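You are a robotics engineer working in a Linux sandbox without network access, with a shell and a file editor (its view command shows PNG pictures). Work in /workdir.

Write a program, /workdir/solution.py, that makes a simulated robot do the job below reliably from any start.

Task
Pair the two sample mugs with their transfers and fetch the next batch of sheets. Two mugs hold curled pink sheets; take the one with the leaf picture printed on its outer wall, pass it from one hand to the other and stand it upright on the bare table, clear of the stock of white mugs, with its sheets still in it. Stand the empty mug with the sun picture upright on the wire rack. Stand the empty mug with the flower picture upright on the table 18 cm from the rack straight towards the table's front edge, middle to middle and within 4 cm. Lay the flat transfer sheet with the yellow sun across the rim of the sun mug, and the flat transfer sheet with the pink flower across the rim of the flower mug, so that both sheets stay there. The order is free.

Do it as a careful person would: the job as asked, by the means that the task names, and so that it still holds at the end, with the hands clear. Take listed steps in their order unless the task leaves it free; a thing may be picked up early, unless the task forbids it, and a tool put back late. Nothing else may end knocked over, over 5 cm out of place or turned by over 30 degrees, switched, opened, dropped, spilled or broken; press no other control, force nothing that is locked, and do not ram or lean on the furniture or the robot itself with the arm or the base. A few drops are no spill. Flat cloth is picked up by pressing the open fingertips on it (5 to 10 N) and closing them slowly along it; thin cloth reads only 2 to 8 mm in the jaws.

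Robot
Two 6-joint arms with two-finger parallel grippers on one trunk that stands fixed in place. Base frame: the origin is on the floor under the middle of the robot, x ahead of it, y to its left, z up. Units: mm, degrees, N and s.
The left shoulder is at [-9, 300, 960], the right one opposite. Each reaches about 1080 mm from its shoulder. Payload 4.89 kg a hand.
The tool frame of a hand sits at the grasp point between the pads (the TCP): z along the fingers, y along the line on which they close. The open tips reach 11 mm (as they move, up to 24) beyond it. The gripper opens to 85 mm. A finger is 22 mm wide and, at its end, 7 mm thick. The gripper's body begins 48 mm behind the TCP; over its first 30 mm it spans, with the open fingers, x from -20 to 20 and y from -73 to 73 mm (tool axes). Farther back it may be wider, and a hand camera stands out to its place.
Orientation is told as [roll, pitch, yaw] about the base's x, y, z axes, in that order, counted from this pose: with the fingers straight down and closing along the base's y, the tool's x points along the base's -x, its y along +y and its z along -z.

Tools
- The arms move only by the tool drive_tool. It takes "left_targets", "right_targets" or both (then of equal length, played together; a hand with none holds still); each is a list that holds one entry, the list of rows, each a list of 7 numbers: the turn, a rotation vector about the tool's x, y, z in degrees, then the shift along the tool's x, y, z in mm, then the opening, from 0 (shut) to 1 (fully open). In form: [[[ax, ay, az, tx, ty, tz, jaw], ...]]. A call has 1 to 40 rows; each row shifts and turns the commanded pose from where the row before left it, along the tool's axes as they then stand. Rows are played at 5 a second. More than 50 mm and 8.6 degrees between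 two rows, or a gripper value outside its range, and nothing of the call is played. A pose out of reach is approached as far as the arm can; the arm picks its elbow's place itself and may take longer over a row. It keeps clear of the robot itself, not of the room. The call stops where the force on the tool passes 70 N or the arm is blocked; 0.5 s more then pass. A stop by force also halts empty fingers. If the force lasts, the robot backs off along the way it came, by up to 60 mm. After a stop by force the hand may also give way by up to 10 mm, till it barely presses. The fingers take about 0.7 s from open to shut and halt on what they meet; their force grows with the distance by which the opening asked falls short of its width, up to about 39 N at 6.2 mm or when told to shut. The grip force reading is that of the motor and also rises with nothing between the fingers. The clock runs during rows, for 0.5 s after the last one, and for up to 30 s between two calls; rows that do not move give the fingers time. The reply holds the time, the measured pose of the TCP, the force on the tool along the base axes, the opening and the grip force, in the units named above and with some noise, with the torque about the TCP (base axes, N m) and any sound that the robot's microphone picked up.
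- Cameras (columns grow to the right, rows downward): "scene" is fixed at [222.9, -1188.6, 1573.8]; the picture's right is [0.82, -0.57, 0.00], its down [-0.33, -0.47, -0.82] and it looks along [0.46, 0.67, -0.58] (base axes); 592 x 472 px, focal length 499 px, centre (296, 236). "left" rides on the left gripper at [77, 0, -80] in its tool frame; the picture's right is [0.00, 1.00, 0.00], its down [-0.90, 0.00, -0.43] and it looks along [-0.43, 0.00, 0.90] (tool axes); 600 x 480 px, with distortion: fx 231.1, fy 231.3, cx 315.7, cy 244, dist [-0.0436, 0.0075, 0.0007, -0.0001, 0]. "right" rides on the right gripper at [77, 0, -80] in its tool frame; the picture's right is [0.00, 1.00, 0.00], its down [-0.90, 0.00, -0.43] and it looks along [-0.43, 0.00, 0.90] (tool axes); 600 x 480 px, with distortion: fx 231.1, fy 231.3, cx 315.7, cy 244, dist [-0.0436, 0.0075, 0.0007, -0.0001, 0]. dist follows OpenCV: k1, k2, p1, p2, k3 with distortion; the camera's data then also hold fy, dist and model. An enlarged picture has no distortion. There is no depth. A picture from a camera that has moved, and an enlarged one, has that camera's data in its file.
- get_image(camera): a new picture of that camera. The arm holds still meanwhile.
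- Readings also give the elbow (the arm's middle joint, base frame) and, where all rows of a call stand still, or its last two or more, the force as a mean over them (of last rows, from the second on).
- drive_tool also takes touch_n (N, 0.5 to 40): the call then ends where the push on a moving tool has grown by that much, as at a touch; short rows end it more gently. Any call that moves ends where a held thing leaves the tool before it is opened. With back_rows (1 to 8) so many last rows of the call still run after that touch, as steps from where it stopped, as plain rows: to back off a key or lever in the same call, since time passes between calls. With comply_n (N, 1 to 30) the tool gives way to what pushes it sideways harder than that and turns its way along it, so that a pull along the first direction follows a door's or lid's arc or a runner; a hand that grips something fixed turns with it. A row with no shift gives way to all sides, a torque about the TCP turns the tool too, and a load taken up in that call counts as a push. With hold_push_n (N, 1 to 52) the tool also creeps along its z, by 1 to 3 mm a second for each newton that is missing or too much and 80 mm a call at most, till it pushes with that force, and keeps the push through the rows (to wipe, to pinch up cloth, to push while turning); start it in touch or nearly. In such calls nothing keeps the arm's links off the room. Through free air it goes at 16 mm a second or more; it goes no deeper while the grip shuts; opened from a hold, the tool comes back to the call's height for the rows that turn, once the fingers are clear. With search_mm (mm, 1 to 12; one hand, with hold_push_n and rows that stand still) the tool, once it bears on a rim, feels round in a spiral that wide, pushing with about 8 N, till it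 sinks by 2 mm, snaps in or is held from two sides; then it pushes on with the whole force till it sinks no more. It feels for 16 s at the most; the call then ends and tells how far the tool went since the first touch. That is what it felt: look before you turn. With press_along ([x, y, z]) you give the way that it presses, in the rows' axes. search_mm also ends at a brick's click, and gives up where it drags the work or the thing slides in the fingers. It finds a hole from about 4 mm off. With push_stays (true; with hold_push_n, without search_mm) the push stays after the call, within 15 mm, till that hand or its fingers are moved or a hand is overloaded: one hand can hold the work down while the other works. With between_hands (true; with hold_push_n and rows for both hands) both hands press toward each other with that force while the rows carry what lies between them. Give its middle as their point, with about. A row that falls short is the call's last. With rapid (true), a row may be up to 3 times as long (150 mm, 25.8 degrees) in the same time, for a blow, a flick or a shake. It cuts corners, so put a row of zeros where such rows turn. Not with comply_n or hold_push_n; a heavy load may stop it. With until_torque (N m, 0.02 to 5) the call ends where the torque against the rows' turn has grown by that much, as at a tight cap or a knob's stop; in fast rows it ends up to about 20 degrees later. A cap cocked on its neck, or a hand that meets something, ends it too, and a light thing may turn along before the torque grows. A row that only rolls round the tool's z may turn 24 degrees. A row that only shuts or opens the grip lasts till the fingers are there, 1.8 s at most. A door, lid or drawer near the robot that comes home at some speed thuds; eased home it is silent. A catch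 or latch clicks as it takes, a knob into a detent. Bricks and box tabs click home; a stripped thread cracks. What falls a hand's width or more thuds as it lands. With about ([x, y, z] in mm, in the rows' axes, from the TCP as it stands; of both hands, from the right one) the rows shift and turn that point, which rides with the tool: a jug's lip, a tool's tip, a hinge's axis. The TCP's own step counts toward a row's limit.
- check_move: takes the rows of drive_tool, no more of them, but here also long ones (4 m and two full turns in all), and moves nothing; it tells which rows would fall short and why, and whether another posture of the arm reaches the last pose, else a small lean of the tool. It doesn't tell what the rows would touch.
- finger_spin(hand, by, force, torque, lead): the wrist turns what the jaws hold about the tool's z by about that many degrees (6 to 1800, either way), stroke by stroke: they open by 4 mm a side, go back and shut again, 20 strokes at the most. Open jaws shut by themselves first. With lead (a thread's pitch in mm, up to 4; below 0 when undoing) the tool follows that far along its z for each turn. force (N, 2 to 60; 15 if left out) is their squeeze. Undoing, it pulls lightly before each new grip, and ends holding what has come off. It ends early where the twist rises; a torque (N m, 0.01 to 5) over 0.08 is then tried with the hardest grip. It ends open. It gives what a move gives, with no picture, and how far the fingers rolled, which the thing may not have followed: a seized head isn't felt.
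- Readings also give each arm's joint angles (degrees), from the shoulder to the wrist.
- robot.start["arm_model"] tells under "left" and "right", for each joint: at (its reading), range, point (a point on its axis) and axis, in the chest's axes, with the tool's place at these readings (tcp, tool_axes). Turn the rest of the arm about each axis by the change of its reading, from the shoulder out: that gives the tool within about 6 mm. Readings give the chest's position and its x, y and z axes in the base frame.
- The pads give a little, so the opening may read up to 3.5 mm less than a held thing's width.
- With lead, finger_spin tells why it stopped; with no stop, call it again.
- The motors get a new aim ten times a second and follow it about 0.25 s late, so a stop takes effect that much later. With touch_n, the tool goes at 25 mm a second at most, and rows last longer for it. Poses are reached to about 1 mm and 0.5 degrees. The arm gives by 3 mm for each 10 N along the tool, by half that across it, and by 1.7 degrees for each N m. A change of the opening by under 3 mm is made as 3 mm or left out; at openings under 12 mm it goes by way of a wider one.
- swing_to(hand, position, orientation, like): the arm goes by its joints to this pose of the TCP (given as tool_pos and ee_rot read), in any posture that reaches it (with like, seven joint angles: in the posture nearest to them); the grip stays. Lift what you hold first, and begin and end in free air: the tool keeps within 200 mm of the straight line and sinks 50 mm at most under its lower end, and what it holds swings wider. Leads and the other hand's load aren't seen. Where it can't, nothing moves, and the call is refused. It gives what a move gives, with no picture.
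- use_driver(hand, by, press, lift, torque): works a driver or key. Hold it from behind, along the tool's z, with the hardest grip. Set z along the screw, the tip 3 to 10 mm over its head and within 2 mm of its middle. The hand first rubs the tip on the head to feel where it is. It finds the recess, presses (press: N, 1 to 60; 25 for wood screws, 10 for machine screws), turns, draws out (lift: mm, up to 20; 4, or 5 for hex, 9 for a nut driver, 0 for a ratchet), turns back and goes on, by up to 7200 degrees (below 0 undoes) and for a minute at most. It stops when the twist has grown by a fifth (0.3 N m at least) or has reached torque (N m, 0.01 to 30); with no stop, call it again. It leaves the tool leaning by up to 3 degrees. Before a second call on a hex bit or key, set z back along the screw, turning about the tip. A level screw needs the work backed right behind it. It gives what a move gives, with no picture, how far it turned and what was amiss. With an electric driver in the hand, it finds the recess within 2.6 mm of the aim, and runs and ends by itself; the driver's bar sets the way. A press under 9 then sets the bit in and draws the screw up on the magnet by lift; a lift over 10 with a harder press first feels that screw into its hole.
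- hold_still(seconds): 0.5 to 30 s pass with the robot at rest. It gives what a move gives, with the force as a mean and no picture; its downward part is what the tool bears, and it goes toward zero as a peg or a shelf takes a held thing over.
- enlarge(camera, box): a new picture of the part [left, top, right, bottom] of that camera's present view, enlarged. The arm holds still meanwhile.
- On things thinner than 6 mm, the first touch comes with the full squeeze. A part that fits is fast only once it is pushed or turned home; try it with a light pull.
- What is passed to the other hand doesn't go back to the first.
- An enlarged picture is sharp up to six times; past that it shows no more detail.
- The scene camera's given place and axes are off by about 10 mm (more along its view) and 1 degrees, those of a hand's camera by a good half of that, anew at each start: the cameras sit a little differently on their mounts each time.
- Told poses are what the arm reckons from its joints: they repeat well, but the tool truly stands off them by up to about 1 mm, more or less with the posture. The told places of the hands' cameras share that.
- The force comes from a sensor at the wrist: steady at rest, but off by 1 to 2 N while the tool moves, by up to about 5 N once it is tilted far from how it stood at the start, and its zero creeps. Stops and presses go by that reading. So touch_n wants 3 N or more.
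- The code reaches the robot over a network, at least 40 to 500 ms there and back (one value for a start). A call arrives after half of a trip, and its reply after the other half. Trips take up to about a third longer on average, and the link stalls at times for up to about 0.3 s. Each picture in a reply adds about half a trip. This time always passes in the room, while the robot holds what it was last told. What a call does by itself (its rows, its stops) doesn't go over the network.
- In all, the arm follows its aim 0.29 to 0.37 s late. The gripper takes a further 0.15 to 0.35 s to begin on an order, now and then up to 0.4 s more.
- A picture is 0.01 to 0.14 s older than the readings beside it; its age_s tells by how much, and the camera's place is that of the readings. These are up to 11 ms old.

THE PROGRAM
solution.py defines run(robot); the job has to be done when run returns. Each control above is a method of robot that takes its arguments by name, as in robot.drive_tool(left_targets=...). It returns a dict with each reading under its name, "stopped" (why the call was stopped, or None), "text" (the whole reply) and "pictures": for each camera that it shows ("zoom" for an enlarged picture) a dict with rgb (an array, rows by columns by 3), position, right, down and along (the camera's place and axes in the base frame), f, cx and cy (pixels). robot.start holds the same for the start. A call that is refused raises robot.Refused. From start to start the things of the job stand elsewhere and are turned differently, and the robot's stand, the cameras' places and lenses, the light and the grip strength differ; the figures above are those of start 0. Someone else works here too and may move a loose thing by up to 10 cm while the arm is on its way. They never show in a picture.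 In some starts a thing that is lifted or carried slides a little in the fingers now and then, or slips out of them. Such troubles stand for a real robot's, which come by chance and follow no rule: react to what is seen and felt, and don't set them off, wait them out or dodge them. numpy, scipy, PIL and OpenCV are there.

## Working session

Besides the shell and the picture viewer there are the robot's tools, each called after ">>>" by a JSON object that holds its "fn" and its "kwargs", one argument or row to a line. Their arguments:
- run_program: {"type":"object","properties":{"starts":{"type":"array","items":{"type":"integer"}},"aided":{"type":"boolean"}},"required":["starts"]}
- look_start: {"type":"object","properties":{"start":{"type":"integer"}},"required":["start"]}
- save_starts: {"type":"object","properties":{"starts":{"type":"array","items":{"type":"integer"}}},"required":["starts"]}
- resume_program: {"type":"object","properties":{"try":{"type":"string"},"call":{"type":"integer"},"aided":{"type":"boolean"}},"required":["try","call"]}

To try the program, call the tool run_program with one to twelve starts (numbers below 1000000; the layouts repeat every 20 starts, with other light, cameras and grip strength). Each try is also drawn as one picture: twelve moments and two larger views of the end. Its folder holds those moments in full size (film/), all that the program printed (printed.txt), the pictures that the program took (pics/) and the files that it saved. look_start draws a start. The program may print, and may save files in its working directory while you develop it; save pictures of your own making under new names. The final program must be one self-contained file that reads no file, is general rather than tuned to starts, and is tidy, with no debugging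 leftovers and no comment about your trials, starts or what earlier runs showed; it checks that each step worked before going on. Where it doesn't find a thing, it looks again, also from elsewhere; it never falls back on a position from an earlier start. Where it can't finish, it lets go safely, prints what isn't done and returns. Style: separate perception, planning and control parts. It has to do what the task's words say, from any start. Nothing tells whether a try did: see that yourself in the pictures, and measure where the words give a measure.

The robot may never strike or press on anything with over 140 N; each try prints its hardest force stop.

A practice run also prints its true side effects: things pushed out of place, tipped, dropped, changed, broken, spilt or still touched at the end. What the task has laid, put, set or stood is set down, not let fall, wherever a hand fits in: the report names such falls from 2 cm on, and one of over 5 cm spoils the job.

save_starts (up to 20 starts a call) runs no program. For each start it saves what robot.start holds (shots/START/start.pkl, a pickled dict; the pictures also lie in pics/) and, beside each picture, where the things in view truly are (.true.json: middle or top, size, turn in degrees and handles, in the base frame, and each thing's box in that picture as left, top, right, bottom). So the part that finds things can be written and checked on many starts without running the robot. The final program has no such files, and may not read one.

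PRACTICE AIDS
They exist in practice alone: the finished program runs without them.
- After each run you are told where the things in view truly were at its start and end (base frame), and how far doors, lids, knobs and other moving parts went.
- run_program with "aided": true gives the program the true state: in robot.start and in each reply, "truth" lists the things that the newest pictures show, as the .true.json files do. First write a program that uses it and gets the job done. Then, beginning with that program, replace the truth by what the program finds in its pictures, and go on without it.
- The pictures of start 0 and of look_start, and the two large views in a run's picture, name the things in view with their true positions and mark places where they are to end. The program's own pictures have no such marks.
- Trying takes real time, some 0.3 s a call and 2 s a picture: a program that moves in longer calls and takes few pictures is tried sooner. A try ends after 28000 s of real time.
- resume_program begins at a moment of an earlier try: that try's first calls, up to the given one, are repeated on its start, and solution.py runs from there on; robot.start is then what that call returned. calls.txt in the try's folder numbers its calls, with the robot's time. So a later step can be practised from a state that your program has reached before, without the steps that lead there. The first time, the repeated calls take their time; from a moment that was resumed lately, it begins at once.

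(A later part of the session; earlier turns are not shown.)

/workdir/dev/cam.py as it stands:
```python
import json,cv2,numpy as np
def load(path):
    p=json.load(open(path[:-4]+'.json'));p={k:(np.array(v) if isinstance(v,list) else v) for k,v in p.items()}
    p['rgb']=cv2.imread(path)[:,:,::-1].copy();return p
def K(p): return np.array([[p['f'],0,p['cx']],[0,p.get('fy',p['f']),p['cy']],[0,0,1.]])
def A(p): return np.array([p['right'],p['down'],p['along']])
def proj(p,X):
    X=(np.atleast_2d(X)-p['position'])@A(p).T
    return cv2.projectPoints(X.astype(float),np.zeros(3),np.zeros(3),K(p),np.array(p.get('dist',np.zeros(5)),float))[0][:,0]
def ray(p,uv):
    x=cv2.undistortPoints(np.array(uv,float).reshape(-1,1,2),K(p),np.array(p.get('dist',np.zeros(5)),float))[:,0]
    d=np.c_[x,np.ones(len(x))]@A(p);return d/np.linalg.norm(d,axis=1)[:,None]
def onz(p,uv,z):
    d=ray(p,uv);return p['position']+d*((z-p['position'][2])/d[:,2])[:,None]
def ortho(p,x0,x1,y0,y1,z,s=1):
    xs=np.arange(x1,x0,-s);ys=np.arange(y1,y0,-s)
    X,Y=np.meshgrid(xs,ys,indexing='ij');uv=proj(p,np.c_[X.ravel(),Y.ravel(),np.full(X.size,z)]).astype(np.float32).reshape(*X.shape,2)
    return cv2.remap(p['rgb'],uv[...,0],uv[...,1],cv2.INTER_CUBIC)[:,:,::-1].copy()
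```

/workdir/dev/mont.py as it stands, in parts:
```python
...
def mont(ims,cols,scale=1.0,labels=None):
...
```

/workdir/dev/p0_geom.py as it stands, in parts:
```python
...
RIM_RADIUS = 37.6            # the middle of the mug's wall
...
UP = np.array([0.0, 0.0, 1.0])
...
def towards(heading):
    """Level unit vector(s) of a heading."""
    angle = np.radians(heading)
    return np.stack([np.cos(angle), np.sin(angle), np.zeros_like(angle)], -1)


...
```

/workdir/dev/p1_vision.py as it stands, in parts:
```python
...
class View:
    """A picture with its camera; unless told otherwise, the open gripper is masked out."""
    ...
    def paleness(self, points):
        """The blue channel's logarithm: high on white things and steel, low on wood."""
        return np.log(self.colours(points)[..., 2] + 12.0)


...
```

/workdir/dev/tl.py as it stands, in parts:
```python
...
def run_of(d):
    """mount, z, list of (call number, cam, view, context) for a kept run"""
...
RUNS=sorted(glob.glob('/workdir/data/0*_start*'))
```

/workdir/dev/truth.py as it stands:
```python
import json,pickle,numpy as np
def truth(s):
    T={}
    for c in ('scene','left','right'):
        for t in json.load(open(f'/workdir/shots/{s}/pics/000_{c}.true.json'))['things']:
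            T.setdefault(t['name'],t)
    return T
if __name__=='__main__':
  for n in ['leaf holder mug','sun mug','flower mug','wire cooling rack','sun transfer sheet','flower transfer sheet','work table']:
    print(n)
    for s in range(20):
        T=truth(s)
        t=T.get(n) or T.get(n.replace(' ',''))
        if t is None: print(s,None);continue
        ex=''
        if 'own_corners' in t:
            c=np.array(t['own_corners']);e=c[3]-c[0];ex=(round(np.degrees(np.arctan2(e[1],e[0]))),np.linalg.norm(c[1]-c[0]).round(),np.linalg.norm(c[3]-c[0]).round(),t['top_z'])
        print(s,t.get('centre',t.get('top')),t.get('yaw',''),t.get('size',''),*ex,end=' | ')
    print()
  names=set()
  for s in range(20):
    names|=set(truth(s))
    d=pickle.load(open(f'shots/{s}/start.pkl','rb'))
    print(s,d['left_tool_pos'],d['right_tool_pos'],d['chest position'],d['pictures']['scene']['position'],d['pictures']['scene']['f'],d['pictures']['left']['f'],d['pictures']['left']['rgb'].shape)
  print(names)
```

```bash
cd /workdir && sed -n 330,640p dev/p1_vision.py; cat dev/dbg.py dev/dbg2.py dev/build.sh dev/keep.sh
```

```text
            points = (rim + spokes * (radii[14] + 0.5 * place)[:, None])[height > 0.06]
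            eyes += [view.eye] * len(points)
            rays += list(points - view.eye)
        if len(rays) < 35:
            return None
        eyes, rays = np.array(eyes), np.array(rays)

        def misfit(rim):
            hits = eyes + rays * ((rim[2] - eyes[:, 2]) / rays[:, 2])[:, None]
            return np.linalg.norm(hits - rim, axis=1) - RIM_RADIUS

        rim = least_squares(lambda rim: np.r_[misfit(rim), 0.3 * (rim[2] - guess[2]) / height_doubt],
                            rim, loss="soft_l1", f_scale=0.4).x
    return rim if (np.abs(misfit(rim)) < 1.0).sum() >= max(35, 0.55 * len(rays)) else None


def behind_mugs(points, eye, mugs):
    """Which of the points are hidden from the eye by one of the mugs."""
    hidden = np.zeros(points.shape[:-1], bool)
    sight = eye - points
    for mug in mugs:
        to_rim = mug.rim - points
        first = np.maximum((to_rim[..., 2] - MUG_HEIGHT) / sight[..., 2], 0.0)
        last = to_rim[..., 2] / sight[..., 2]
        nearest = (to_rim * sight)[..., :2].sum(-1) / ((sight[..., :2] ** 2).sum(-1) + 1e-9)
        share = np.minimum(np.maximum(nearest, first), last)[..., None]
        miss = np.linalg.norm((to_rim - share * sight)[..., :2], axis=-1)
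        hidden |= (last > first) & (miss < MUG_RADIUS + 1.5)
    return hidden


def rim_colour(view, mug, mugs):
    """The white of a mug's rim in a view, or None if much of the rim is hidden."""
    ring = mug.rim + RIM_RADIUS * towards(np.arange(0.0, 360.0, 5.0))
    higher = [other for other in mugs if other.rim[2] > mug.rim[2] + 40]
    colours = view.colours(ring)[~behind_mugs(ring, view.eye, higher)]
    colours = colours[np.isfinite(colours[:, 0])]
    return np.median(colours, 0) if len(colours) > 0.6 * len(ring) else None


def pinkness(views, mug, mugs):
    """How much pale pink shows in the mug's mouth: near zero if it is empty."""
    mouth = mug.rim + np.arange(6.0, 33.0, 2.0)[:, None, None] * towards(np.arange(0.0, 360.0, 5.0))
    amounts = []
    for view in views:
        white = rim_colour(view, mug, mugs)
        if white is None:
            continue
        red, green, blue = np.moveaxis(cv2.blur(view.colours(mouth) / white, (5, 3)), -1, 0)
        tint = (red - green) / (red + green + 0.1)
        seen = np.isfinite(tint)
        if seen.mean() > 0.5 and (tint > 0.2).mean() < 0.02:
            amounts.append(np.percentile(np.where(blue > 0.9 * green, tint, 0.0)[seen], 88))
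    return float(np.mean(amounts)) if amounts else 0.0


def find_holders(views, mugs):
    """The mugs that seem to hold pink sheets, the likeliest first."""
    rated = [(pinkness(views, mug, mugs) * mug.strength, mug) for mug in mugs]
    return [mug for score, mug in sorted(rated, key=lambda pair: -pair[0])[:3] if score > 0.008]


def read_prints(views, mug, mugs):
    """The area of each ink on the mug's outer wall, in mm2, from the view that shows most."""
    spokes = towards(np.arange(0.0, 360.0, 3.0))
    wall = mug.rim + MUG_RADIUS * spokes - np.arange(12.0, 74.0, 2.0)[:, None, None] * UP
    others = [other for other in mugs if other is not mug and apart(other.rim, mug.rim) < 350]
    areas = {"sun": 0.0, "flower": 0.0, "leaf": 0.0}
    for view in views:
        sight = view.eye - wall
        facing = (sight * spokes).sum(-1) / np.linalg.norm(sight, axis=-1) > 0.27
        colours = view.colours(wall)
        colours = colours[facing & np.isfinite(colours[..., 0]) &
                          ~behind_mugs(wall, view.eye, others)]
        if len(colours) < 120:
            continue
        white = np.median(colours[colours[:, 2] >= np.median(colours[:, 2])], 0)
        if abs(warmth(white)) < 0.15:
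            for name, inked in inks(colours, white).items():
                areas[name] = max(areas[name], 4.2 * inked.sum())
    return areas


def find_printed(views, suspects, mugs, name):
    """The one of the suspects with this picture on its outer wall, or None."""
    def evidence(mug):
        areas = read_prints(views, mug, mugs)
        return areas[name] - (0.0 if name == "flower" else 3.0 * areas["flower"])
    scores = [evidence(mug) for mug in suspects]
    return suspects[int(np.argmax(scores))] if scores and max(scores) > 130.0 else None


def find_handle(views, mug, mugs):
    """The heading at which a pale bow, wider than a rim, stands out from the mug's wall."""
    headings = np.arange(0.0, 360.0, 3.0)
    arc = np.radians(np.arange(10.0, 70.0, 6.0))[:, None]
    bow = mug.rim + towards(headings)[:, None] * (MUG_RADIUS + 31.0 * np.sin(arc)) - \
        UP * (46.0 - 32.0 * np.cos(arc))
    aside = towards(headings + 90.0)[:, None]
    others = [other for other in mugs if 30 < apart(other.rim, mug.rim) < 250]
    ridges = []
    for view in views:
        on, off = ([view.paleness(bow + side * width * aside) for side in (-1, 1)]
                   for width in (3.0, 9.5))
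        ridge = np.minimum(*on) - np.maximum(*off)
        ridge[behind_mugs(bow, view.eye, others + [mug])] = np.nan
        ridges.append(ridge.clip(-0.1, 0.35))
    score = mean_seen(np.hstack(ridges), 1, prior=2.0 * len(views))
    return float(wrap(headings[ndimage.gaussian_filter1d(score, 1.0, mode="wrap").argmax()]))


# --- The rack and the flat sheets -----------------------------------------------------

def outline(angle, size, inset=0.0, count=12):
    """Points along a rectangle's four sides, from its middle, and each side's outward way."""
    normals = towards(angle + np.arange(0.0, 360.0, 90.0))
    halves = np.tile(size, 2) / 2
    spread = np.linspace(-0.8, 0.8, count)[:, None]
    sides = [normal * (half - inset) + spread * other * np.cross(UP, normal)
             for normal, half, other in zip(normals, halves, np.roll(halves, 1))]
    return np.array(sides), normals


def side_means(plane, image, sides):
    """For each cell and side, the image's mean along that side of a rectangle about the cell."""
    reach = int(np.abs(sides).max() / plane.cell) + 2
    means = []
    for side in sides:
        kernel = np.zeros((2 * reach + 1, 2 * reach + 1), np.float32)
        cells = np.rint(side[:, :2] / plane.cell).astype(int) + reach
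        np.add.at(kernel, tuple(cells.T), 1.0 / len(side))
        means.append(cv2.filter2D(image, -1, kernel, borderType=cv2.BORDER_CONSTANT))
    return np.array(means)


def find_rack(views, plane):
    """The rack: a frame of thin bright wires in the plane, with wood around it; or None."""
    wires, woods = [], []
    for view in views:
        colours = view.colours(plane.points)
        pale = np.log(colours[..., 2] + 12.0)
        thin = cv2.morphologyEx(np.nan_to_num(pale, nan=6.0), cv2.MORPH_TOPHAT, np.ones((5, 5)))
        wires.append(np.where(np.isfinite(pale), ((thin - 0.12) / 0.3).clip(0, 1), np.nan))
        woods.append(np.where(np.isfinite(pale), is_wood(colours), np.nan))
    wire = smooth(mean_seen(wires, prior=0.3), 1.3)
    wood = smooth(mean_seen(woods), 2.0)
    density = smooth(wire * wood, 40.0 / plane.cell)
    best, rack = 0.1, None
    for cell in plane.peaks(density, 0.3 * density.max(), 100.0)[:3]:
        near = tuple(slice(max(0, i - int(190 / plane.cell)), i + int(190 / plane.cell)) for i in cell)
        for angle in np.arange(-90.0, 90.0, 3.0):
            frame, _ = outline(angle, RACK_SIZE, count=30)
            around, _ = outline(angle, RACK_SIZE, inset=-12.0, count=30)
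            sides = side_means(plane, wire[near], frame) * side_means(plane, wood[near], around) - \
                0.5 * side_means(plane, wire[near], around)
            score = np.sort(sides, 0)[:3].mean(0)
            if score.max() > best:
                best = score.max()
                rack = Rectangle(plane.points[near][np.unravel_index(score.argmax(), score.shape)],
                                 float(angle), np.array(RACK_SIZE))
    return rack


def fit_sheet(views, guess):
    """The sheet near the guess, from the steps in paleness at its sides; or None."""
    best, most = None, 0
    for size in (SHEET_SIZE, SHEET_SIZE[::-1]):
        sheet = Rectangle(guess.centre.copy(), guess.angle, np.array(size))
        for reach in (10.0, 4.0):
            steps = np.arange(-reach - 4, reach + 4.1, 0.5)
            sides, normals = outline(sheet.angle, sheet.size, count=20)
            starts, side = sheet.centre + sides.reshape(-1, 3), np.repeat(np.arange(4), 20)
            points, which = [], []
            for view in views:
                blue = view.colours(starts[:, None] + steps[:, None] * normals[side, None])[..., 2]
                fall = -ndimage.gaussian_filter1d(blue, 2.0, order=1, truncate=3.0)
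                place, height = peak_place(fall[:, 7:-7])
                seen = height > 3.0
                points += list((starts + (steps[7] + 0.5 * place)[:, None] * normals[side])[seen])
                which += list(side[seen])
            if len(points) < 30:
                break
            points, which = np.array(points), np.array(which)

            def misfit(state):
                outward = towards(state[2] + 90.0 * which)[:, :2]
                return ((points[:, :2] - state[:2]) * outward).sum(1) - sheet.size[which % 2] / 2

            fit = least_squares(misfit, [*sheet.centre[:2], sheet.angle], loss="soft_l1", f_scale=0.7)
            sheet.centre[:2], sheet.angle = fit.x[:2], float(fit.x[2])
        else:
            support = np.exp(-(fit.fun / 1.8) ** 2).sum()
            if support > max(most, 24.0):
                best, most = sheet, support
    return best


def sheet_print(views, sheet):
    """The name of the picture on a sheet, or None if it shows neither."""
    grid = np.linspace(-36.0, 36.0, 37)
    face = sheet.point(grid[:, None, None], grid[None, :, None])
    shares = {"sun": [], "flower": []}
    for view in views:
        colours = view.colours(face).reshape(-1, 3)
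        if np.isfinite(colours).mean() > 0.85:
            colours = colours[np.isfinite(colours[:, 0])]
            white = np.median(colours, 0)
            for name in shares:
                shares[name].append(inks(colours, white)[name].mean() * (abs(warmth(white)) < 0.15))
    sun, flower = (np.median(shares[name] or [0.0]) for name in ("sun", "flower"))
    if flower > 0.05 and flower > sun:
        return "flower"
    return "sun" if sun > 0.03 else None


def find_sheets(views, plane):
    """The flat sheets that lie in a plane, by the names of their pictures."""
    pale = smooth(mean_seen([view.colours(plane.points)[..., 2] / 255.0 for view in views]), 1.0)
    square = np.full(2, np.mean(SHEET_SIZE))
    angles = np.arange(-45.0, 45.0, 5.0)
    scores = []
    for angle in angles:
        inside = side_means(plane, pale, outline(angle, square, inset=6.0)[0])
        outside = side_means(plane, pale, outline(angle, square, inset=-6.0)[0])
        scores.append((inside - outside).mean(0) - 0.5 * (inside.max(0) - inside.min(0)))
    scores = np.array(scores)
    sheets = {}
    for cell in plane.peaks(scores.max(0), 0.08, 40.0)[:8]:
        guess = Rectangle(plane.points[cell], angles[scores[(slice(None), *cell)].argmax()], square)
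        sheet = fit_sheet(views, guess)
        name = sheet and sheet_print(views, sheet)
        if name:
            sheets.setdefault(name, sheet)
    return sheets


# --- The whole table ------------------------------------------------------------------

class Scene:
    """What is known of the table and the things of the job."""

    LOW, HIGH = np.array([200.0, -640.0]), np.array([1120.0, 560.0])    # the area surveyed

    def __init__(self, views, z, before):
        self.views, self.z = views, z
        self.map = TableMap(views, self.LOW, self.HIGH, z)
        self.edge = find_front_edge(views, self.map) or (before and before.edge)
        self.rack = find_rack(views, self.plane(RACK_HEIGHT)) or (before and before.rack)
        self.sheets = find_sheets(views, self.plane(0.0))       # those on the table
        self.laid = {}                                          # those on a mug
        self.mugs = {}                                          # those of the job, by name
        self.last_seen = dict(before.last_seen) if before else {}
        standing = self.find_mugs()
        for name in ("sun", "flower"):
            self.name_mug(name, standing, self.last_seen.get(name))
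        self.last_seen.update(self.mugs)
        self.others = [mug for mug in standing if not any(
            apart(mug.rim, named.rim) < 50 for named in self.mugs.values())]

    def plane(self, height):
        return Plane(self.LOW, self.HIGH, self.z + height, 2.0)

    def is_low(self, mug):
        """Whether a mug stands on the table or the rack, and not on other mugs."""
        return mug.rim[2] < self.z + 1.5 * MUG_HEIGHT

    def find_mugs(self):
        mugs = find_stock(self.views, self.LOW, self.HIGH, self.z)
        if self.rack:
            mugs += find_rims(self.views, Plane.around(self.rack.centre + MUG_HEIGHT * UP, 130.0, 2.0))
        return [mug for mug in mugs if not any(
            apart(mug.rim, other.rim) < 50 and abs(mug.rim[2] - other.rim[2]) < 50 and
            other.strength > mug.strength for other in mugs)]

    def name_mug(self, name, standing, known):
        """Find a sample mug under its sheet, else by its picture, else where it stood before."""
        if known and name not in self.sheets:
            sheet = find_sheets(self.views, Plane.around(known.rim, 200.0, 2.0)).get(name)
            if sheet:
                self.laid[name] = sheet
                self.mugs[name] = known if apart(sheet.centre, known.rim) < 35 else \
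                    Mug(sheet.centre, handle=known.handle)
                return
        suspects = [mug for mug in standing if self.is_low(mug) and mug.strength > 0.4]
        mug = find_printed(self.views, suspects, standing, name) or next(
            (mug for mug in suspects if known and np.linalg.norm(mug.rim - known.rim) < 12), None)
        if mug:
            mug.handle = find_handle(self.views, mug, standing)
            self.mugs[name] = mug

    def strays(self):
        """The unnamed mugs that stand apart from the stock."""
        return [mug for mug in self.others if self.is_low(mug) and mug.strength > 0.4 and
                sum(apart(mug.rim, other.rim) < 125 for other in self.others) <= 3]

    def missing(self):
        """What the job needs and is not seen."""
        found = {"the table's front edge": self.edge, "the rack": self.rack}
        for name in ("sun", "flower"):
            found[f"the {name} mug"] = self.mugs.get(name)
            found[f"the {name} sheet"] = self.sheets.get(name) or self.laid.get(name)
        return {name for name, thing in found.items() if thing is None}


np.set_printoptions(precision=1,suppress=True,linewidth=200)
TRUTH={}
_call=Rig.call
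def _dcall(self,control,**a):
    r=_call(self,control,**a)
    for t in r.get('truth') or []: TRUTH[t['name']]=t
    self.ncall=getattr(self,'ncall',0)+1
    if control in('drive_tool','hold_still','swing_to'):
        ex=[l[:170] for l in r['text'].split('\n') if not l.startswith(('left_','right_','time','chest','left joints','right joints'))]
        hs=[h for h in('left','right') if h+'_targets' in a or a.get('hand')==h or control=='hold_still']
        with open('log.txt','a') as f:
            for h in hs: print(self.ncall,f"t={r['time']} {h[0]} p={r[h+'_tool_pos']} r={r[h+'_ee_rot']} F={r.get(h+'_mean force',r[h+'_wrist_force'])} M={r[h+'_moment']} w={r[h+'_gripper_width']} g={r[h+'_finger_force']}",ex or '',file=f)
    elif 'pictures' in r:
        with open('log.txt','a') as f: print(self.ncall,control,a,file=f)
    return r
Rig.call=_dcall
def tell(N):
    t=TRUTH[N];print('  ',N,t['centre'],[[int(x) for x in c] for c in t['own_corners']] if 'own_corners' in t else (t['yaw'],t['tilt'],t['foot_top_z']),t.get('lies_open',''))
def tmug(n):
    t=TRUTH[n];return np.array(t['centre'])-17*towards(t['yaw']),t['yaw']

def _log(*a):
    with open('log.txt','a') as f: print('#',*a,file=f)
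def _wrap(name,show):
    fn=globals()[name]
    def w(*a,**k):
        r=fn(*a,**k);_log(name,show(r,a));return r
    globals()[name]=w
_wrap('calibrate',lambda r,a:(round(r,1),a[1].error.round(2).tolist()))
_wrap('fit_rim',lambda r,a:(r,'guess',np.array(a[1])))
_wrap('find_handle',lambda r,a:r)
_wrap('find_rack',lambda r,a:r and (r.centre,r.angle))
_wrap('find_front_edge',lambda r,a:r)
_wrap('find_sheets',lambda r,a:{k:(v.centre,round(v.angle,1)) for k,v in r.items()})
_wrap('find_printed',lambda r,a:(a[3],r,[{k:int(v) for k,v in read_prints(a[0],m,a[2]).items()} for m in ([r] if r and a[3]!='leaf' else a[1][:3])]))
_wrap('find_holders',lambda r,a:[(m.rim,round(m.strength,2),round(pinkness(a[0],m,a[1]),3)) for m in r])
_wrap('laying_heading',lambda r,a:r)
_wrap('sheet_in_hand',lambda r,a:np.array(r))
_pink=pinkness
def pinkness(views,mug,mugs):
    r=_pink(views,mug,mugs)
    if not mugs: _log('pinkness',round(r,3))
    return r
for _n in('survey','fetch_leaf_mug','lift_leaf_mug','hand_over','retake_leaf_mug','stand_leaf_mug','move_mug','slide_to_edge','lay_sheet','take_sheet','return_sheet','clear_hands'):
    def _mk(n,fn):
        def w(self,*a):
            _log('>>>>',n,*[x for x in a if isinstance(x,str)])
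            try: return fn(self,*a)
            except Trouble as t: _log('!!!!',n,t);raise
            except Exception:
                import traceback;_log(traceback.format_exc());raise
        return w
    setattr(Job,_n,_mk(_n,getattr(Job,_n)))
cd /workdir/dev
cat p0_geom.py p1_vision.py p2_kin.py p2_plan.py p3_ctrl.py p4_job.py > ../solution.py
if [ "$1" = dbg ]; then cat dbg.py dbg2.py >> ../solution.py; fi
# keep.sh: copy all runs' pictures and logs to data/
for d in /workdir/runs/0*; do n=$(basename $d); case $n in 00[2-8]*) continue;; esac
 if [ ! -d /workdir/data/$n ] && [ -d $d/pics ]; then mkdir -p /workdir/data/$n; cp -r $d/pics $d/log.txt $d/calls.txt $d/printed.txt /workdir/data/$n/ 2>/dev/null; fi; done
```

```bash
cd /workdir && ls runs data && cat dev/e8.py && cat dev/tl.py dev/mont.py dev/slips.py; for d in runs/014* runs/015*; do echo $d; ls $d $d/pics | head -40; cat $d/printed.txt | head -40; done
```

```text
data:
007
008
009_start0
010_start1
010_start10
010_start2
010_start3
010_start4
010_start8
011_start111
011_start132
011_start153
011_start174
011_start25
011_start46
011_start67
011_start89
012_start215
012_start236
012_start257
013_start1000
013_start1021
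013_start1042
013_start1063
013_start1084
013_start1105
013_start1126
013_start278
013_start299
013_start327
013_start354
013_start368

runs:
002_start0
003_start13
004_start13
005_start13
006_start10
007_start10
008_start19
009_start0
010_start1
010_start10
010_start2
010_start3
010_start4
010_start8
011_start111
011_start132
011_start153
011_start174
011_start25
011_start46
011_start67
011_start89
012_start215
012_start236
012_start257
013_start1000
013_start1021
013_start1042
013_start1063
013_start1084
013_start1105
013_start1126
013_start278
013_start299
013_start327
013_start354
013_start368
014_start299
def run(robot):
    rig=Rig(robot);a=Arm(rig,'right');a.opening=0.;a.widths=(72,83.5);a.trail=[a.pose]
    def show(tag):
        v=a.picture();t=TRUTH.get('leaf holder mug')
        g=a.pose.p+12*UP
        r=[fit_rim([v],g-s*UP,height_doubt=20.) for s in(0,8,16,24)]
        print(tag,rig.readings['time'],a.pose.p,'F',a.reading('wrist_force'),'w',a.width,t and (t['foot_top_z'],t['tilt'],round(t['foot_top_z'][1]-g[2],1)),[None if x is None else round(x[2]-g[2],1) for x in r])
    a.feel(shifted(a.pose,20*UP),force=14.,speed=20.);show('lift')
    a.set_down(30);show('down')
    a.release(85.)
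    a.move(Pose(at_height(a.pose.p,939.9),a.pose.R),speed=20)
    a.take((72,83.5),70.);show('regrip')
    a.feel(shifted(a.pose,20*UP),force=14.,speed=20.);show('lift')
    for i in range(3):
        a.move(shifted(a.pose,35*UP),speed=80);show('up')
    for i in range(4):
        a.move(shifted(a.pose,(-1)**i*np.array([0,-100.,0])),speed=170);show('side')
import sys,glob,time,json,os
sys.path.insert(0,'/workdir/dev')
from cam import load
from mont import mont
from truth import truth
exec(open('/workdir/dev/p0_geom.py').read()+open('/workdir/dev/p1_vision.py').read())
np.set_printoptions(precision=1,suppress=True,linewidth=200)
def views_of(d,m,cam='right'): return [View(load(f),m) for f in sorted(glob.glob(f'{d}/*_{cam}.png')) if '000_' not in f]
def tm(T,n): t=T[n];return np.array(t['centre'])-17*towards(t['yaw'])+[0,0,47.5]
import re
def run_of(d):
    """mount, z, list of (call number, cam, view, context) for a kept run"""
    L=open(d+'/log.txt').read().split('\n')
    c=[l for l in L if l.startswith('# calibrate')][0];z,e=eval(c[12:])
    m={'right':Mount(),'left':Mount()};m['right'].error=np.array(e)
    files=[f for f in sorted(glob.glob(d+'/pics/*.png')) if '/000_' not in f and 'zoom' not in f]
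    out=[];ctx='';last={}
    for l in L:
        if l.startswith('# >>>>'): ctx=l[7:].strip()
        k=re.match(r'\d+ t=\S+ (\w) p=(\[.*?\]) r=(\[.*?\])',l)
        if k: last[k[1]]=Pose(np.array(eval(k[2])),Rotation.from_euler('xyz',eval(k[3]),degrees=True).as_matrix()@FINGERS_DOWN)
        k=re.match(r"(\d+) get_image \{'camera': '(\w+)'",l)
        if k:
            f=files[len(out)];v=View(load(f),m[k[2]]);v.file=f;v.ctx=ctx;v.cam=k[2];v.call=int(k[1]);v.tool=last.get(k[2][0]);out.append(v)
    m['right'].learn_gripper(out[:6])
    return z,out
def shift_of(d):
    s=int(d.split('start')[-1])%20;return np.array(truth(s)['sun transfer sheet']['centre'])-[470,-350,760]
RUNS=sorted(glob.glob('/workdir/data/0*_start*'))
import sys,cv2,numpy as np
def mont(ims,cols,scale=1.0,labels=None):
    out=[]
    for i,im in enumerate(ims):
        if isinstance(im,str): im=cv2.imread(im)
        im=cv2.resize(im,None,fx=scale,fy=scale,interpolation=cv2.INTER_AREA if scale<1 else cv2.INTER_CUBIC)
        if labels: cv2.putText(im,str(labels[i]),(4,16),0,0.55,(0,255,255),2)
        out.append(im)
    h=max(i.shape[0] for i in out);w=max(i.shape[1] for i in out)
    rows=(len(out)+cols-1)//cols
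    M=np.zeros((rows*h,cols*w,3),np.uint8)
    for i,im in enumerate(out):
        r,c=divmod(i,cols);M[r*h:r*h+im.shape[0],c*w:c*w+im.shape[1]]=im
    return M
if __name__=='__main__':
    o,cols,s=sys.argv[1],int(sys.argv[2]),float(sys.argv[3])
    cv2.imwrite(o,mont(sys.argv[4:],cols,s,['/'.join(a.split('/')[-3::2]) for a in sys.argv[4:]]))
import sys,re,glob
for d in sorted(sum((glob.glob(a) for a in sys.argv[1:]),[])):
    out=[];ctx=''
    for l in open(d+'/log.txt'):
        if l.startswith('# >>>>'): ctx=l[7:].strip()
        m=re.match(r'\d+ t=\S+ (\w) p=\[(.*?)\].* w=(\S+) g=(\S+)',l)
        if m and 'stopped in row' in l and float(m[4])>20: out.append(f"{m[1]}:{m[2].split(', ')[2]}/{m[3]}")
        if m and m[1]=='l' and float(m[4])>20 and float(m[3])<6 and f's{m[3]}' not in out[-1:]: out.append(f's{m[3]}')
    print(d.split('/')[-1],*out)
runs/014_start299
runs/014_start299:
calls.txt
film
film.png
log.txt
pics
printed.txt
solution.py

runs/014_start299/pics:
035_right.json
035_right.png
038_right.json
038_right.png
043_right.json
043_right.png
045_right.json
045_right.png
047_right.json
047_right.png
050_right.json
050_right.png
052_right.json
052_right.png
054_right.json
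054_right.png
057_right.json
057_right.png
059_right.json
059_right.png
062_right.json
062_right.png
lift 62.8 [ 867.6 -837.4  961.3] F [-1.7  0.9 -0.8] w 78.3 ([855.0, 952.0], 1, np.float64(-21.3)) [np.float64(2.3), np.float64(-8.7), np.float64(-8.7), None]
down 64.2 [ 867.5 -837.4  961.4] F [-0.8  1.1 -2.4] w 78.3 ([855.0, 952.0], 1, np.float64(-21.4)) [None, np.float64(-8.8), np.float64(-8.8), np.float64(-19.7)]
regrip 69.6 [ 868.2 -837.1  940.2] F [-1.2  0.4  1.4] w 78.3 ([855.0, 951.0], 0, np.float64(-1.2)) [None, None, None, None]
lift 71.8 [ 868.2 -837.1  959.6] F [-1.   0.6 -4.6] w 78.3 ([875.0, 971.0], 0, np.float64(-0.6)) [None, None, None, None]
up 73.5 [ 868.1 -837.5  994.6] F [-1.6  0.4 -5.2] w 78.3 ([910.0, 1005.0], 0, np.float64(-1.6)) [None, np.float64(1.4), None, None]
up 75.1 [ 867.7 -837.1 1029.7] F [-1.1  1.  -5.1] w 78.3 ([945.0, 1040.0], 0, np.float64(-1.7)) [None, np.float64(-4.5), np.float64(-6.4), None]
up 76.9 [ 868.1 -836.7 1063.7] F [-1.4  0.8 -5.1] w 78.1 ([975.0, 1072.0], 1, np.float64(-3.7)) [np.float64(9.0), None, None, None]
side 78.9 [ 867.  -937.5 1063.5] F [-1.3  0.3 -5.1] w 78.1 ([975.0, 1073.0], 1, np.float64(-2.5)) [np.float64(9.5), None, np.float64(-10.7), None]
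side 80.7 [ 867.8 -837.1 1064.4] F [-1.1  0.5 -4.3] w 78.1 ([975.0, 1073.0], 1, np.float64(-3.4)) [np.float64(9.4), np.float64(-7.5), None, None]
side 83.5 [ 867.5 -937.  1064.4] F [-1.   1.1 -4.9] w 78.1 ([975.0, 1073.0], 1, np.float64(-3.4)) [np.float64(9.2), None, None, None]
side 86.3 [ 867.5 -837.5 1064.6] F [-1.1  0.9 -5. ] w 78.1 ([975.0, 1073.0], 1, np.float64(-3.6)) [np.float64(9.0), None, None, None]
runs/015*ls: cannot access 'runs/015*': No such file or directory
ls: cannot access 'runs/015*/pics': No such file or directory
cat: 'runs/015*/printed.txt': No such file or directory
```

```bash
cd /workdir && grep -n -A14 ">>>> lift_leaf" data/013_start299/log.txt | head -40; echo; grep -n -A22 ">>>> stand_leaf" data/013_start1000/log.txt | cut -c1-220 | head -40
```

```text
37:# >>>> lift_leaf_mug
38-22 t=53.6 r p=[869.0, -836.6, 1027.3] r=[-0.4, 27.7, 158.9] F=[-1.0, 0.5, -1.2] M=[-0.08, -0.16, 0.01] w=85.1 g=0.0 
39-23 t=55.7 r p=[869.3, -837.4, 979.1] r=[0.0, 28.0, 159.1] F=[-1.4, 0.1, -0.5] M=[0.0, -0.16, 0.03] w=85.1 g=0.1 
40-24 get_image {'camera': 'right'}
41-# fit_rim (array([ 868.4, -836.6,  950. ]), 'guess', array([ 868.6, -836.7,  951.4]))
42-25 t=59.0 r p=[868.3, -837.2, 939.7] r=[0.0, 28.0, 159.1] F=[-1.1, 0.3, -1.6] M=[-0.05, -0.21, 0.01] w=85.1 g=0.1 
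43-26 t=60.5 r p=[868.3, -837.0, 939.9] r=[0.0, 28.1, 159.1] F=[-0.99, 0.35, -1.48] M=[-0.02, -0.18, 0.02] w=78.3 g=32.7 
44-27 t=62.8 r p=[867.5, -837.4, 961.2] r=[0.0, 28.1, 159.1] F=[-1.7, 0.9, -0.8] M=[-0.14, -0.23, -0.05] w=78.3 g=31.8 
45-28 t=65.3 r p=[869.4, -836.3, 1063.4] r=[0.0, 28.1, 158.6] F=[-1.2, 1.0, -5.0] M=[-0.14, -0.24, -0.05] w=78.3 g=31.4 
46-29 t=68.2 r p=[756.6, -526.9, 1063.1] r=[0.2, 28.3, -150.5] F=[-1.7, 0.8, -1.1] M=[-0.04, -0.29, -0.12] w=45.5 g=2.1 ['stopped in row 11 (right hand): the held thing left the tool; the commanded pose is now the measured one']
47-# !!!! lift_leaf_mug the right hand did not reach [555.0, 40.0, 1065.0]: stopped in row 11 (right hand): the held thing left the tool; the commanded pose is now the measured one
48-# !!!! fetch_leaf_mug the right hand did not reach [555.0, 40.0, 1065.0]: stopped in row 11 (right hand): the held thing left the tool; the commanded pose is now the measured one
49-# >>>> clear_hands
50-30 t=70.3 r p=[756.6, -526.8, 1063.3] r=[0.2, 28.3, -150.5] F=[-1.69, 0.78, -1.14] M=[-0.05, -0.3, -0.13] w=75.7 g=0.1 
51-# >>>> survey

61:# >>>> stand_leaf_mug
62-41 t=100.4 l p=[678.3, 89.3, 829.0] r=[0.4, 74.9, 137.1] F=[-5.1, 2.7, -2.0] M=[-0.27, -0.41, 0.21] w=79.7 g=37.1 
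63-42 t=102.5 l p=[786.8, 140.1, 829.3] r=[0.4, 75.0, 147.3] F=[-4.6, 2.3, -1.3] M=[-0.2, -0.33, 0.06] w=79.7 g=37.4 
64-43 t=106.8 l p=[787.7, 139.4, 796.3] r=[1.0, 75.1, 148.0] F=[-4.7, 2.2, -1.0] M=[-0.31, -0.3, 0.09] w=79.4 g=37.3 ["stopped in row 18 (left hand): the force on the tool changed by as much as was asked; the commanded p
65-44 t=109.2 l p=[786.6, 139.5, 795.1] r=[1.0, 75.1, 148.0] F=[-4.62, 2.27, -1.29] M=[-0.19, -0.31, 0.06] w=85.1 g=0.0 
66-45 t=112.0 l p=[736.2, 172.8, 796.0] r=[0.9, 75.1, 147.9] F=[-4.5, 2.9, -1.5] M=[-0.22, -0.34, 0.01] w=85.1 g=0.0 
67-46 t=113.9 l p=[736.6, 172.7, 915.7] r=[0.9, 75.1, 147.9] F=[-4.1, 2.5, -1.7] M=[-0.23, -0.38, 0.03] w=85.1 g=0.0 
68-47 get_image {'camera': 'left'}
69-48 t=117.9 l p=[559.6, 410.0, 1059.8] r=[75.1, 0.0, -98.0] F=[-2.7, 1.0, -0.5] M=[-0.07, -0.19, -0.09] w=85.1 g=0.0 
70-# !!!! stand_leaf_mug the leaf mug does not stand where it was put
71-# !!!! fetch_leaf_mug the leaf mug does not stand where it was put
72-# >>>> clear_hands
73-# >>>> survey
74-49 t=122.1 r p=[559.9, -299.9, 1080.3] r=[-0.2, 0.3, 0.0] F=[0.2, 0.0, 0.0] M=[-0.01, 0.03, -0.01] w=85.1 g=0.0 
75-50 get_image {'camera': 'right'}
76-51 t=125.7 r p=[560.3, -330.5, 1029.5] r=[-0.3, -0.4, 80.1] F=[-0.1, -0.1, 0.6] M=[0.01, 0.01, 0.02] w=85.1 g=0.0 
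77-52 get_image {'camera': 'right'}
78-53 t=129.5 r p=[770.4, -200.0, 1039.4] r=[-0.1, -9.9, -0.4] F=[0.2, -0.5, 0.2] M=[0.04, 0.04, -0.01] w=85.1 g=0.1 
79-54 get_image {'camera': 'right'}
80-55 t=132.9 r p=[657.9, 109.8, 1049.3] r=[0.0, 0.0, -29.5] F=[0.3, -0.7, -0.2] M=[0.1, 0.03, 0.01] w=85.1 g=0.0 
81-56 get_image {'camera': 'right'}
82-57 t=136.3 r p=[558.6, -200.0, 1010.7] r=[0.1, 15.0, -90.2] F=[-0.4, -0.8, -0.7] M=[0.15, -0.09, 0.02] w=85.1 g=0.1 
83-58 get_image {'camera': 'right'}
```

```bash
cd /workdir && ls data/013_start1000/pics | grep left; python3 dev/mont.py v/a.png 3 0.9 $(ls data/013_start1000/pics/*left.png | tail -1) runs/014_start299/pics/0{35,43,45,52,54}_right.png
```

```text
000_left.json
000_left.png
062_left.json
062_left.png
```

View /workdir/v/a.png

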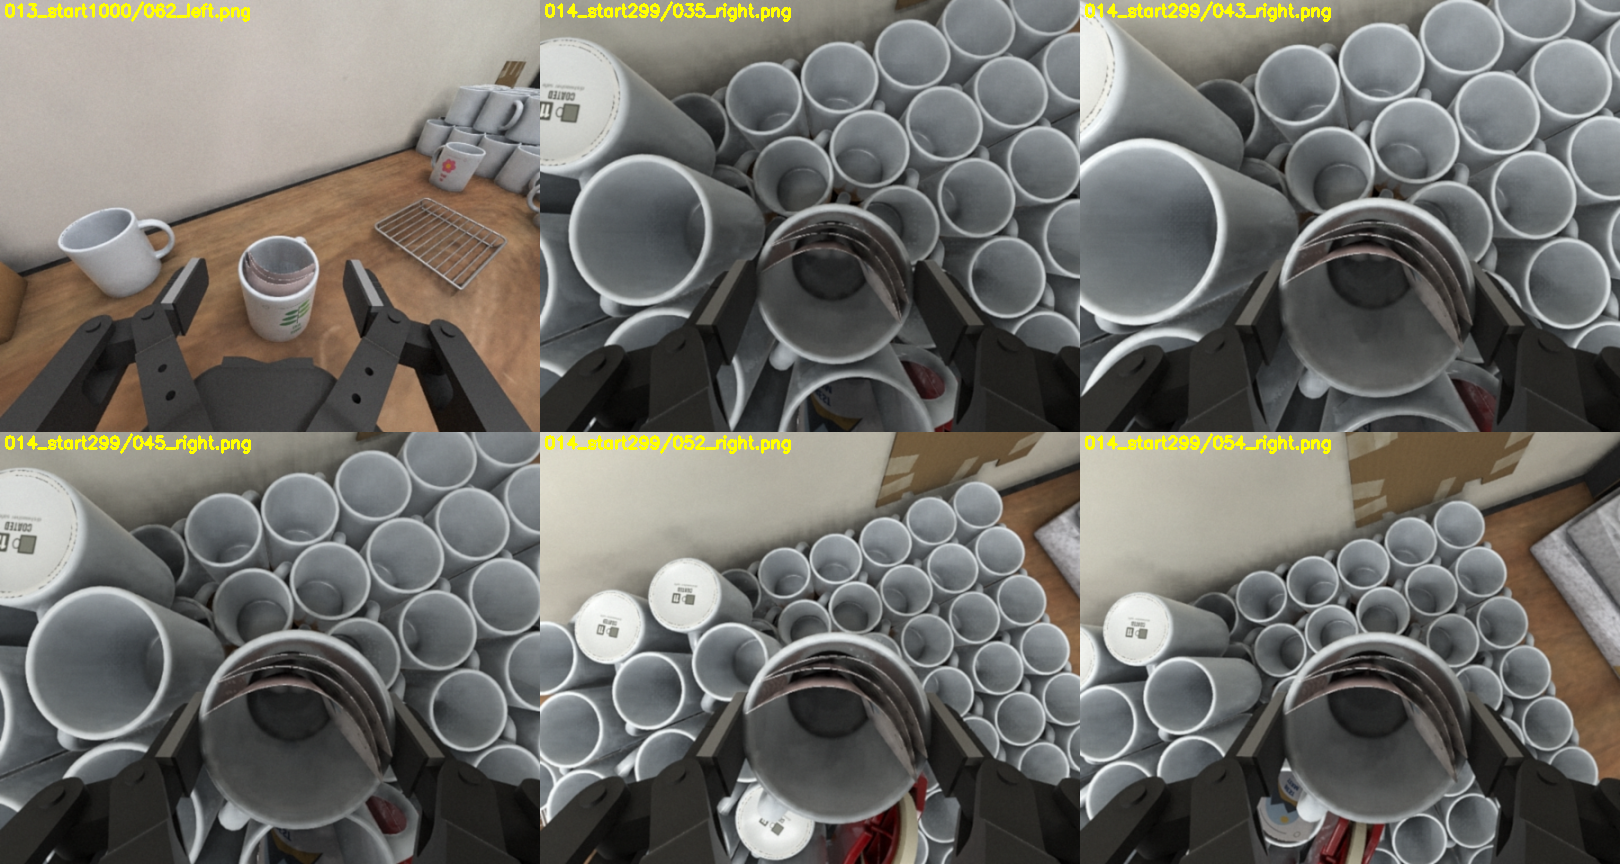

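```bash
cd /workdir && cat > dev/t_8.py <<'E'
from tl import *
z,vs=run_of('/workdir/data/013_start299');m=vs[0].mount
L=[l for l in open('/workdir/runs/014_start299/printed.txt')]
fs=sorted(glob.glob('/workdir/runs/014_start299/pics/*.png'))
V=[View(load(f),m,masked=False) for f in fs]
P=[np.array([float(x) for x in re.search(r'\[(.*?)\]',l)[1].split()]) for l in L]
T=[float(re.search(r'float64\((.*?)\)',l)[1]) for l in L]
def mouth(view,rim):
    pts=rim+np.arange(20,41.,1)[:,None,None]*towards(np.arange(0,360,2.))
    p=view.paleness(pts);p=p-ndimage.gaussian_filter1d(p,4,axis=0);return p/np.linalg.norm(p)
ref=mouth(V[2],P[2]+12*UP)
for v,p,t in zip(V,P,T):
    S=np.arange(-4,27.,1)
    sc=[(mouth(v,p+(12-s)*UP)*ref).sum() for s in S]
    sp=towards(np.arange(0,360,4.))
    def ring(s):
        a,b,c=(v.paleness(p+(12-s)*UP+(RIM_RADIUS+d)*sp[None]) for d in(-4.5,0,4.5));return (b-np.maximum(a,c)).clip(-.05,.15).mean()
    rs=[ring(s) for s in S]
    print(round(t-T[2],1),-S[np.argmax(sc)],round(max(sc),2),round(sc[4],2),'| ring',-S[np.argmax(rs)],round(max(rs),3))
E
cd dev && python3 t_8.py
```

```text
-20.1 -20.0 0.76 0.04 | ring -25.0 0.077
-20.2 -20.0 0.77 0.04 | ring -25.0 0.077
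0.0 -0.0 1.0 1.0 | ring -4.0 0.07
0.6 -0.0 0.95 0.95 | ring -4.0 0.066
-0.4 -1.0 0.84 0.84 | ring 3.0 0.055
-0.5 -0.0 0.87 0.87 | ring 2.0 0.047
-2.5 -3.0 0.64 0.47 | ring -7.0 0.067
-1.3 -2.0 0.5 0.39 | ring -7.0 0.087
-2.2 -2.0 0.54 0.4 | ring -6.0 0.084
-2.2 -3.0 0.67 0.5 | ring -7.0 0.069
-2.4 -3.0 0.66 0.47 | ring -7.0 0.064
```

```bash
cd /workdir && grep -A26 ">>>> move_mug sun" data/013_start1021/log.txt | cut -c1-170 | head -30; python3 dev/slips.py 'data/01[23]*_start*'
```

```text
# >>>> move_mug sun
49 t=120.1 r p=[789.0, -132.7, 1000.0] r=[-0.2, 0.0, 0.0] F=[-0.2, -0.2, 0.6] M=[0.01, -0.02, 0.01] w=85.3 g=0.1 
50 get_image {'camera': 'right'}
# find_rack (array([ 744. , -132. ,  780.3]), 0.0)
51 t=124.6 r p=[705.4, -357.8, 999.1] r=[0.1, -0.3, 0.0] F=[-0.2, 0.5, 1.2] M=[-0.06, -0.02, 0.01] w=85.3 g=0.0 
52 get_image {'camera': 'right'}
# fit_rim (array([ 629.2, -359.5,  853.7]), 'guess', array([ 628. , -358. ,  855.3]))
# find_handle 0.0
53 t=129.1 r p=[591.0, -359.8, 889.3] r=[-0.2, 0.2, -89.7] F=[0.1, -0.2, 0.7] M=[0.04, 0.02, 0.02] w=85.3 g=0.2 
54 get_image {'camera': 'right'}
# fit_rim (array([ 629.4, -359.2,  853.9]), 'guess', array([ 629.2, -359.5,  855.3]))
55 t=130.8 r p=[591.0, -359.7, 889.4] r=[-0.2, 0.2, -89.7] F=[0.3, 0.04, 0.46] M=[0.0, 0.05, 0.02] w=38.2 g=0.2 
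56 t=133.8 r p=[591.9, -359.3, 847.4] r=[0.0, -0.2, -90.2] F=[-0.2, 0.0, 1.5] M=[-0.01, -0.03, 0.02] w=38.2 g=0.0 
57 t=136.1 r p=[592.0, -359.4, 847.5] r=[0.0, -0.2, -90.2] F=[-0.01, 0.19, 1.4] M=[0.08, -0.04, 0.01] w=6.1 g=28.5 
58 t=138.1 r p=[591.2, -359.5, 890.5] r=[-0.1, 0.1, -90.2] F=[-0.8, -0.4, -2.8] M=[0.05, 0.04, 0.0] w=6.1 g=29.1 
59 t=139.2 r p=[588.8, -345.7, 890.5] r=[0.0, 0.3, -89.8] F=[0.1, -0.4, -2.9] M=[0.05, 0.16, 0.0] w=6.1 g=29.8 
60 t=142.2 r p=[703.4, -132.1, 890.0] r=[0.1, -0.1, -89.7] F=[-0.3, -0.4, -2.6] M=[0.06, 0.1, 0.0] w=6.1 g=29.1 
61 get_image {'camera': 'right'}
# find_rack (array([ 744. , -132. ,  780.3]), 0.0)
62 t=147.3 r p=[704.5, -132.3, 867.5] r=[0.3, -0.2, -89.7] F=[0.0, 0.1, -1.6] M=[-0.05, 0.0, 0.03] w=6.1 g=29.9 ["stopped in row 14 (right hand): the force on the tool ch
63 t=149.5 r p=[704.7, -132.3, 867.2] r=[0.0, -0.4, -90.0] F=[-0.34, -0.06, 0.31] M=[0.01, -0.06, 0.01] w=38.2 g=0.0 
64 t=151.2 r p=[704.4, -132.3, 917.5] r=[0.0, -0.4, -90.0] F=[0.0, 0.3, 0.3] M=[-0.05, 0.02, 0.01] w=38.2 g=0.0 
65 t=155.6 r p=[818.7, -131.7, 999.4] r=[-0.1, 0.2, 0.0] F=[-0.4, 0.1, 0.8] M=[-0.03, -0.03, 0.01] w=85.3 g=0.0 
66 get_image {'camera': 'right'}
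# fit_rim (array([ 740.4, -132. ,  873.6]), 'guess', array([ 742. , -132. ,  875.8]))
# find_handle 0.0
# >>>> move_mug flower
012_start215 l:798.2/78.0 r:875.5/6.0 r:852.0/6.0 s1.3
012_start236 l:794.2/79.2 r:866.3/6.0 r:846.7/6.0 s1.2
012_start257 l:795.8/78.9 r:867.7/5.5 r:848.1/6.0 s1.2
013_start1000 l:796.3/79.4
013_start1021 l:795.1/78.8 r:867.5/6.1 r:847.4/6.1 s1.1
013_start1042 l:795.5/78.7 r:867.3/6.1 r:848.8/6.1 s1.5 s1.1
013_start1063 l:795.1/78.8 r:865.3/5.6 r:846.8/5.6 s1.2
013_start1084 l:795.5/78.1 r:874.2/5.1 r:848.5/6.1 s1.3
013_start1105 l:794.8/78.5 r:866.1/6.1 r:846.2/5.8 s1.1
013_start1126 l:793.7/78.4 r:867.7/5.6 r:848.1/6.0 s1.2
013_start278 l:794.4/78.5 r:847.2/6.1 r:867.7/5.4 r:847.7/6.1 s1.7
013_start299 r:867.3/5.5 r:849.4/5.9 s1.1
013_start327 l:796.2/78.0 r:868.8/6.0 r:848.1/5.6 s1.2
013_start354 l:795.9/79.2 r:867.4/6.1 r:847.3/6.1 s1.1
013_start368 l:799.1/78.0 r:876.2/6.0 r:848.3/6.0 s1.2
```

```bash
cd /workdir/dev && cat > t_9.py <<'E'
from tl import *
ims=[]
for d in RUNS[-15:][:9]:
    z,vs=run_of(d)
    m=[v for v in vs if v.ctx=='move_mug sun']
    if len(m)>=4: ims+=[m[2].file,m[3].file]
cv2.imwrite('/workdir/v/a.png',mont(ims[:12],4,0.66))
E
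python3 t_9.py
```

```text
(no output)
```

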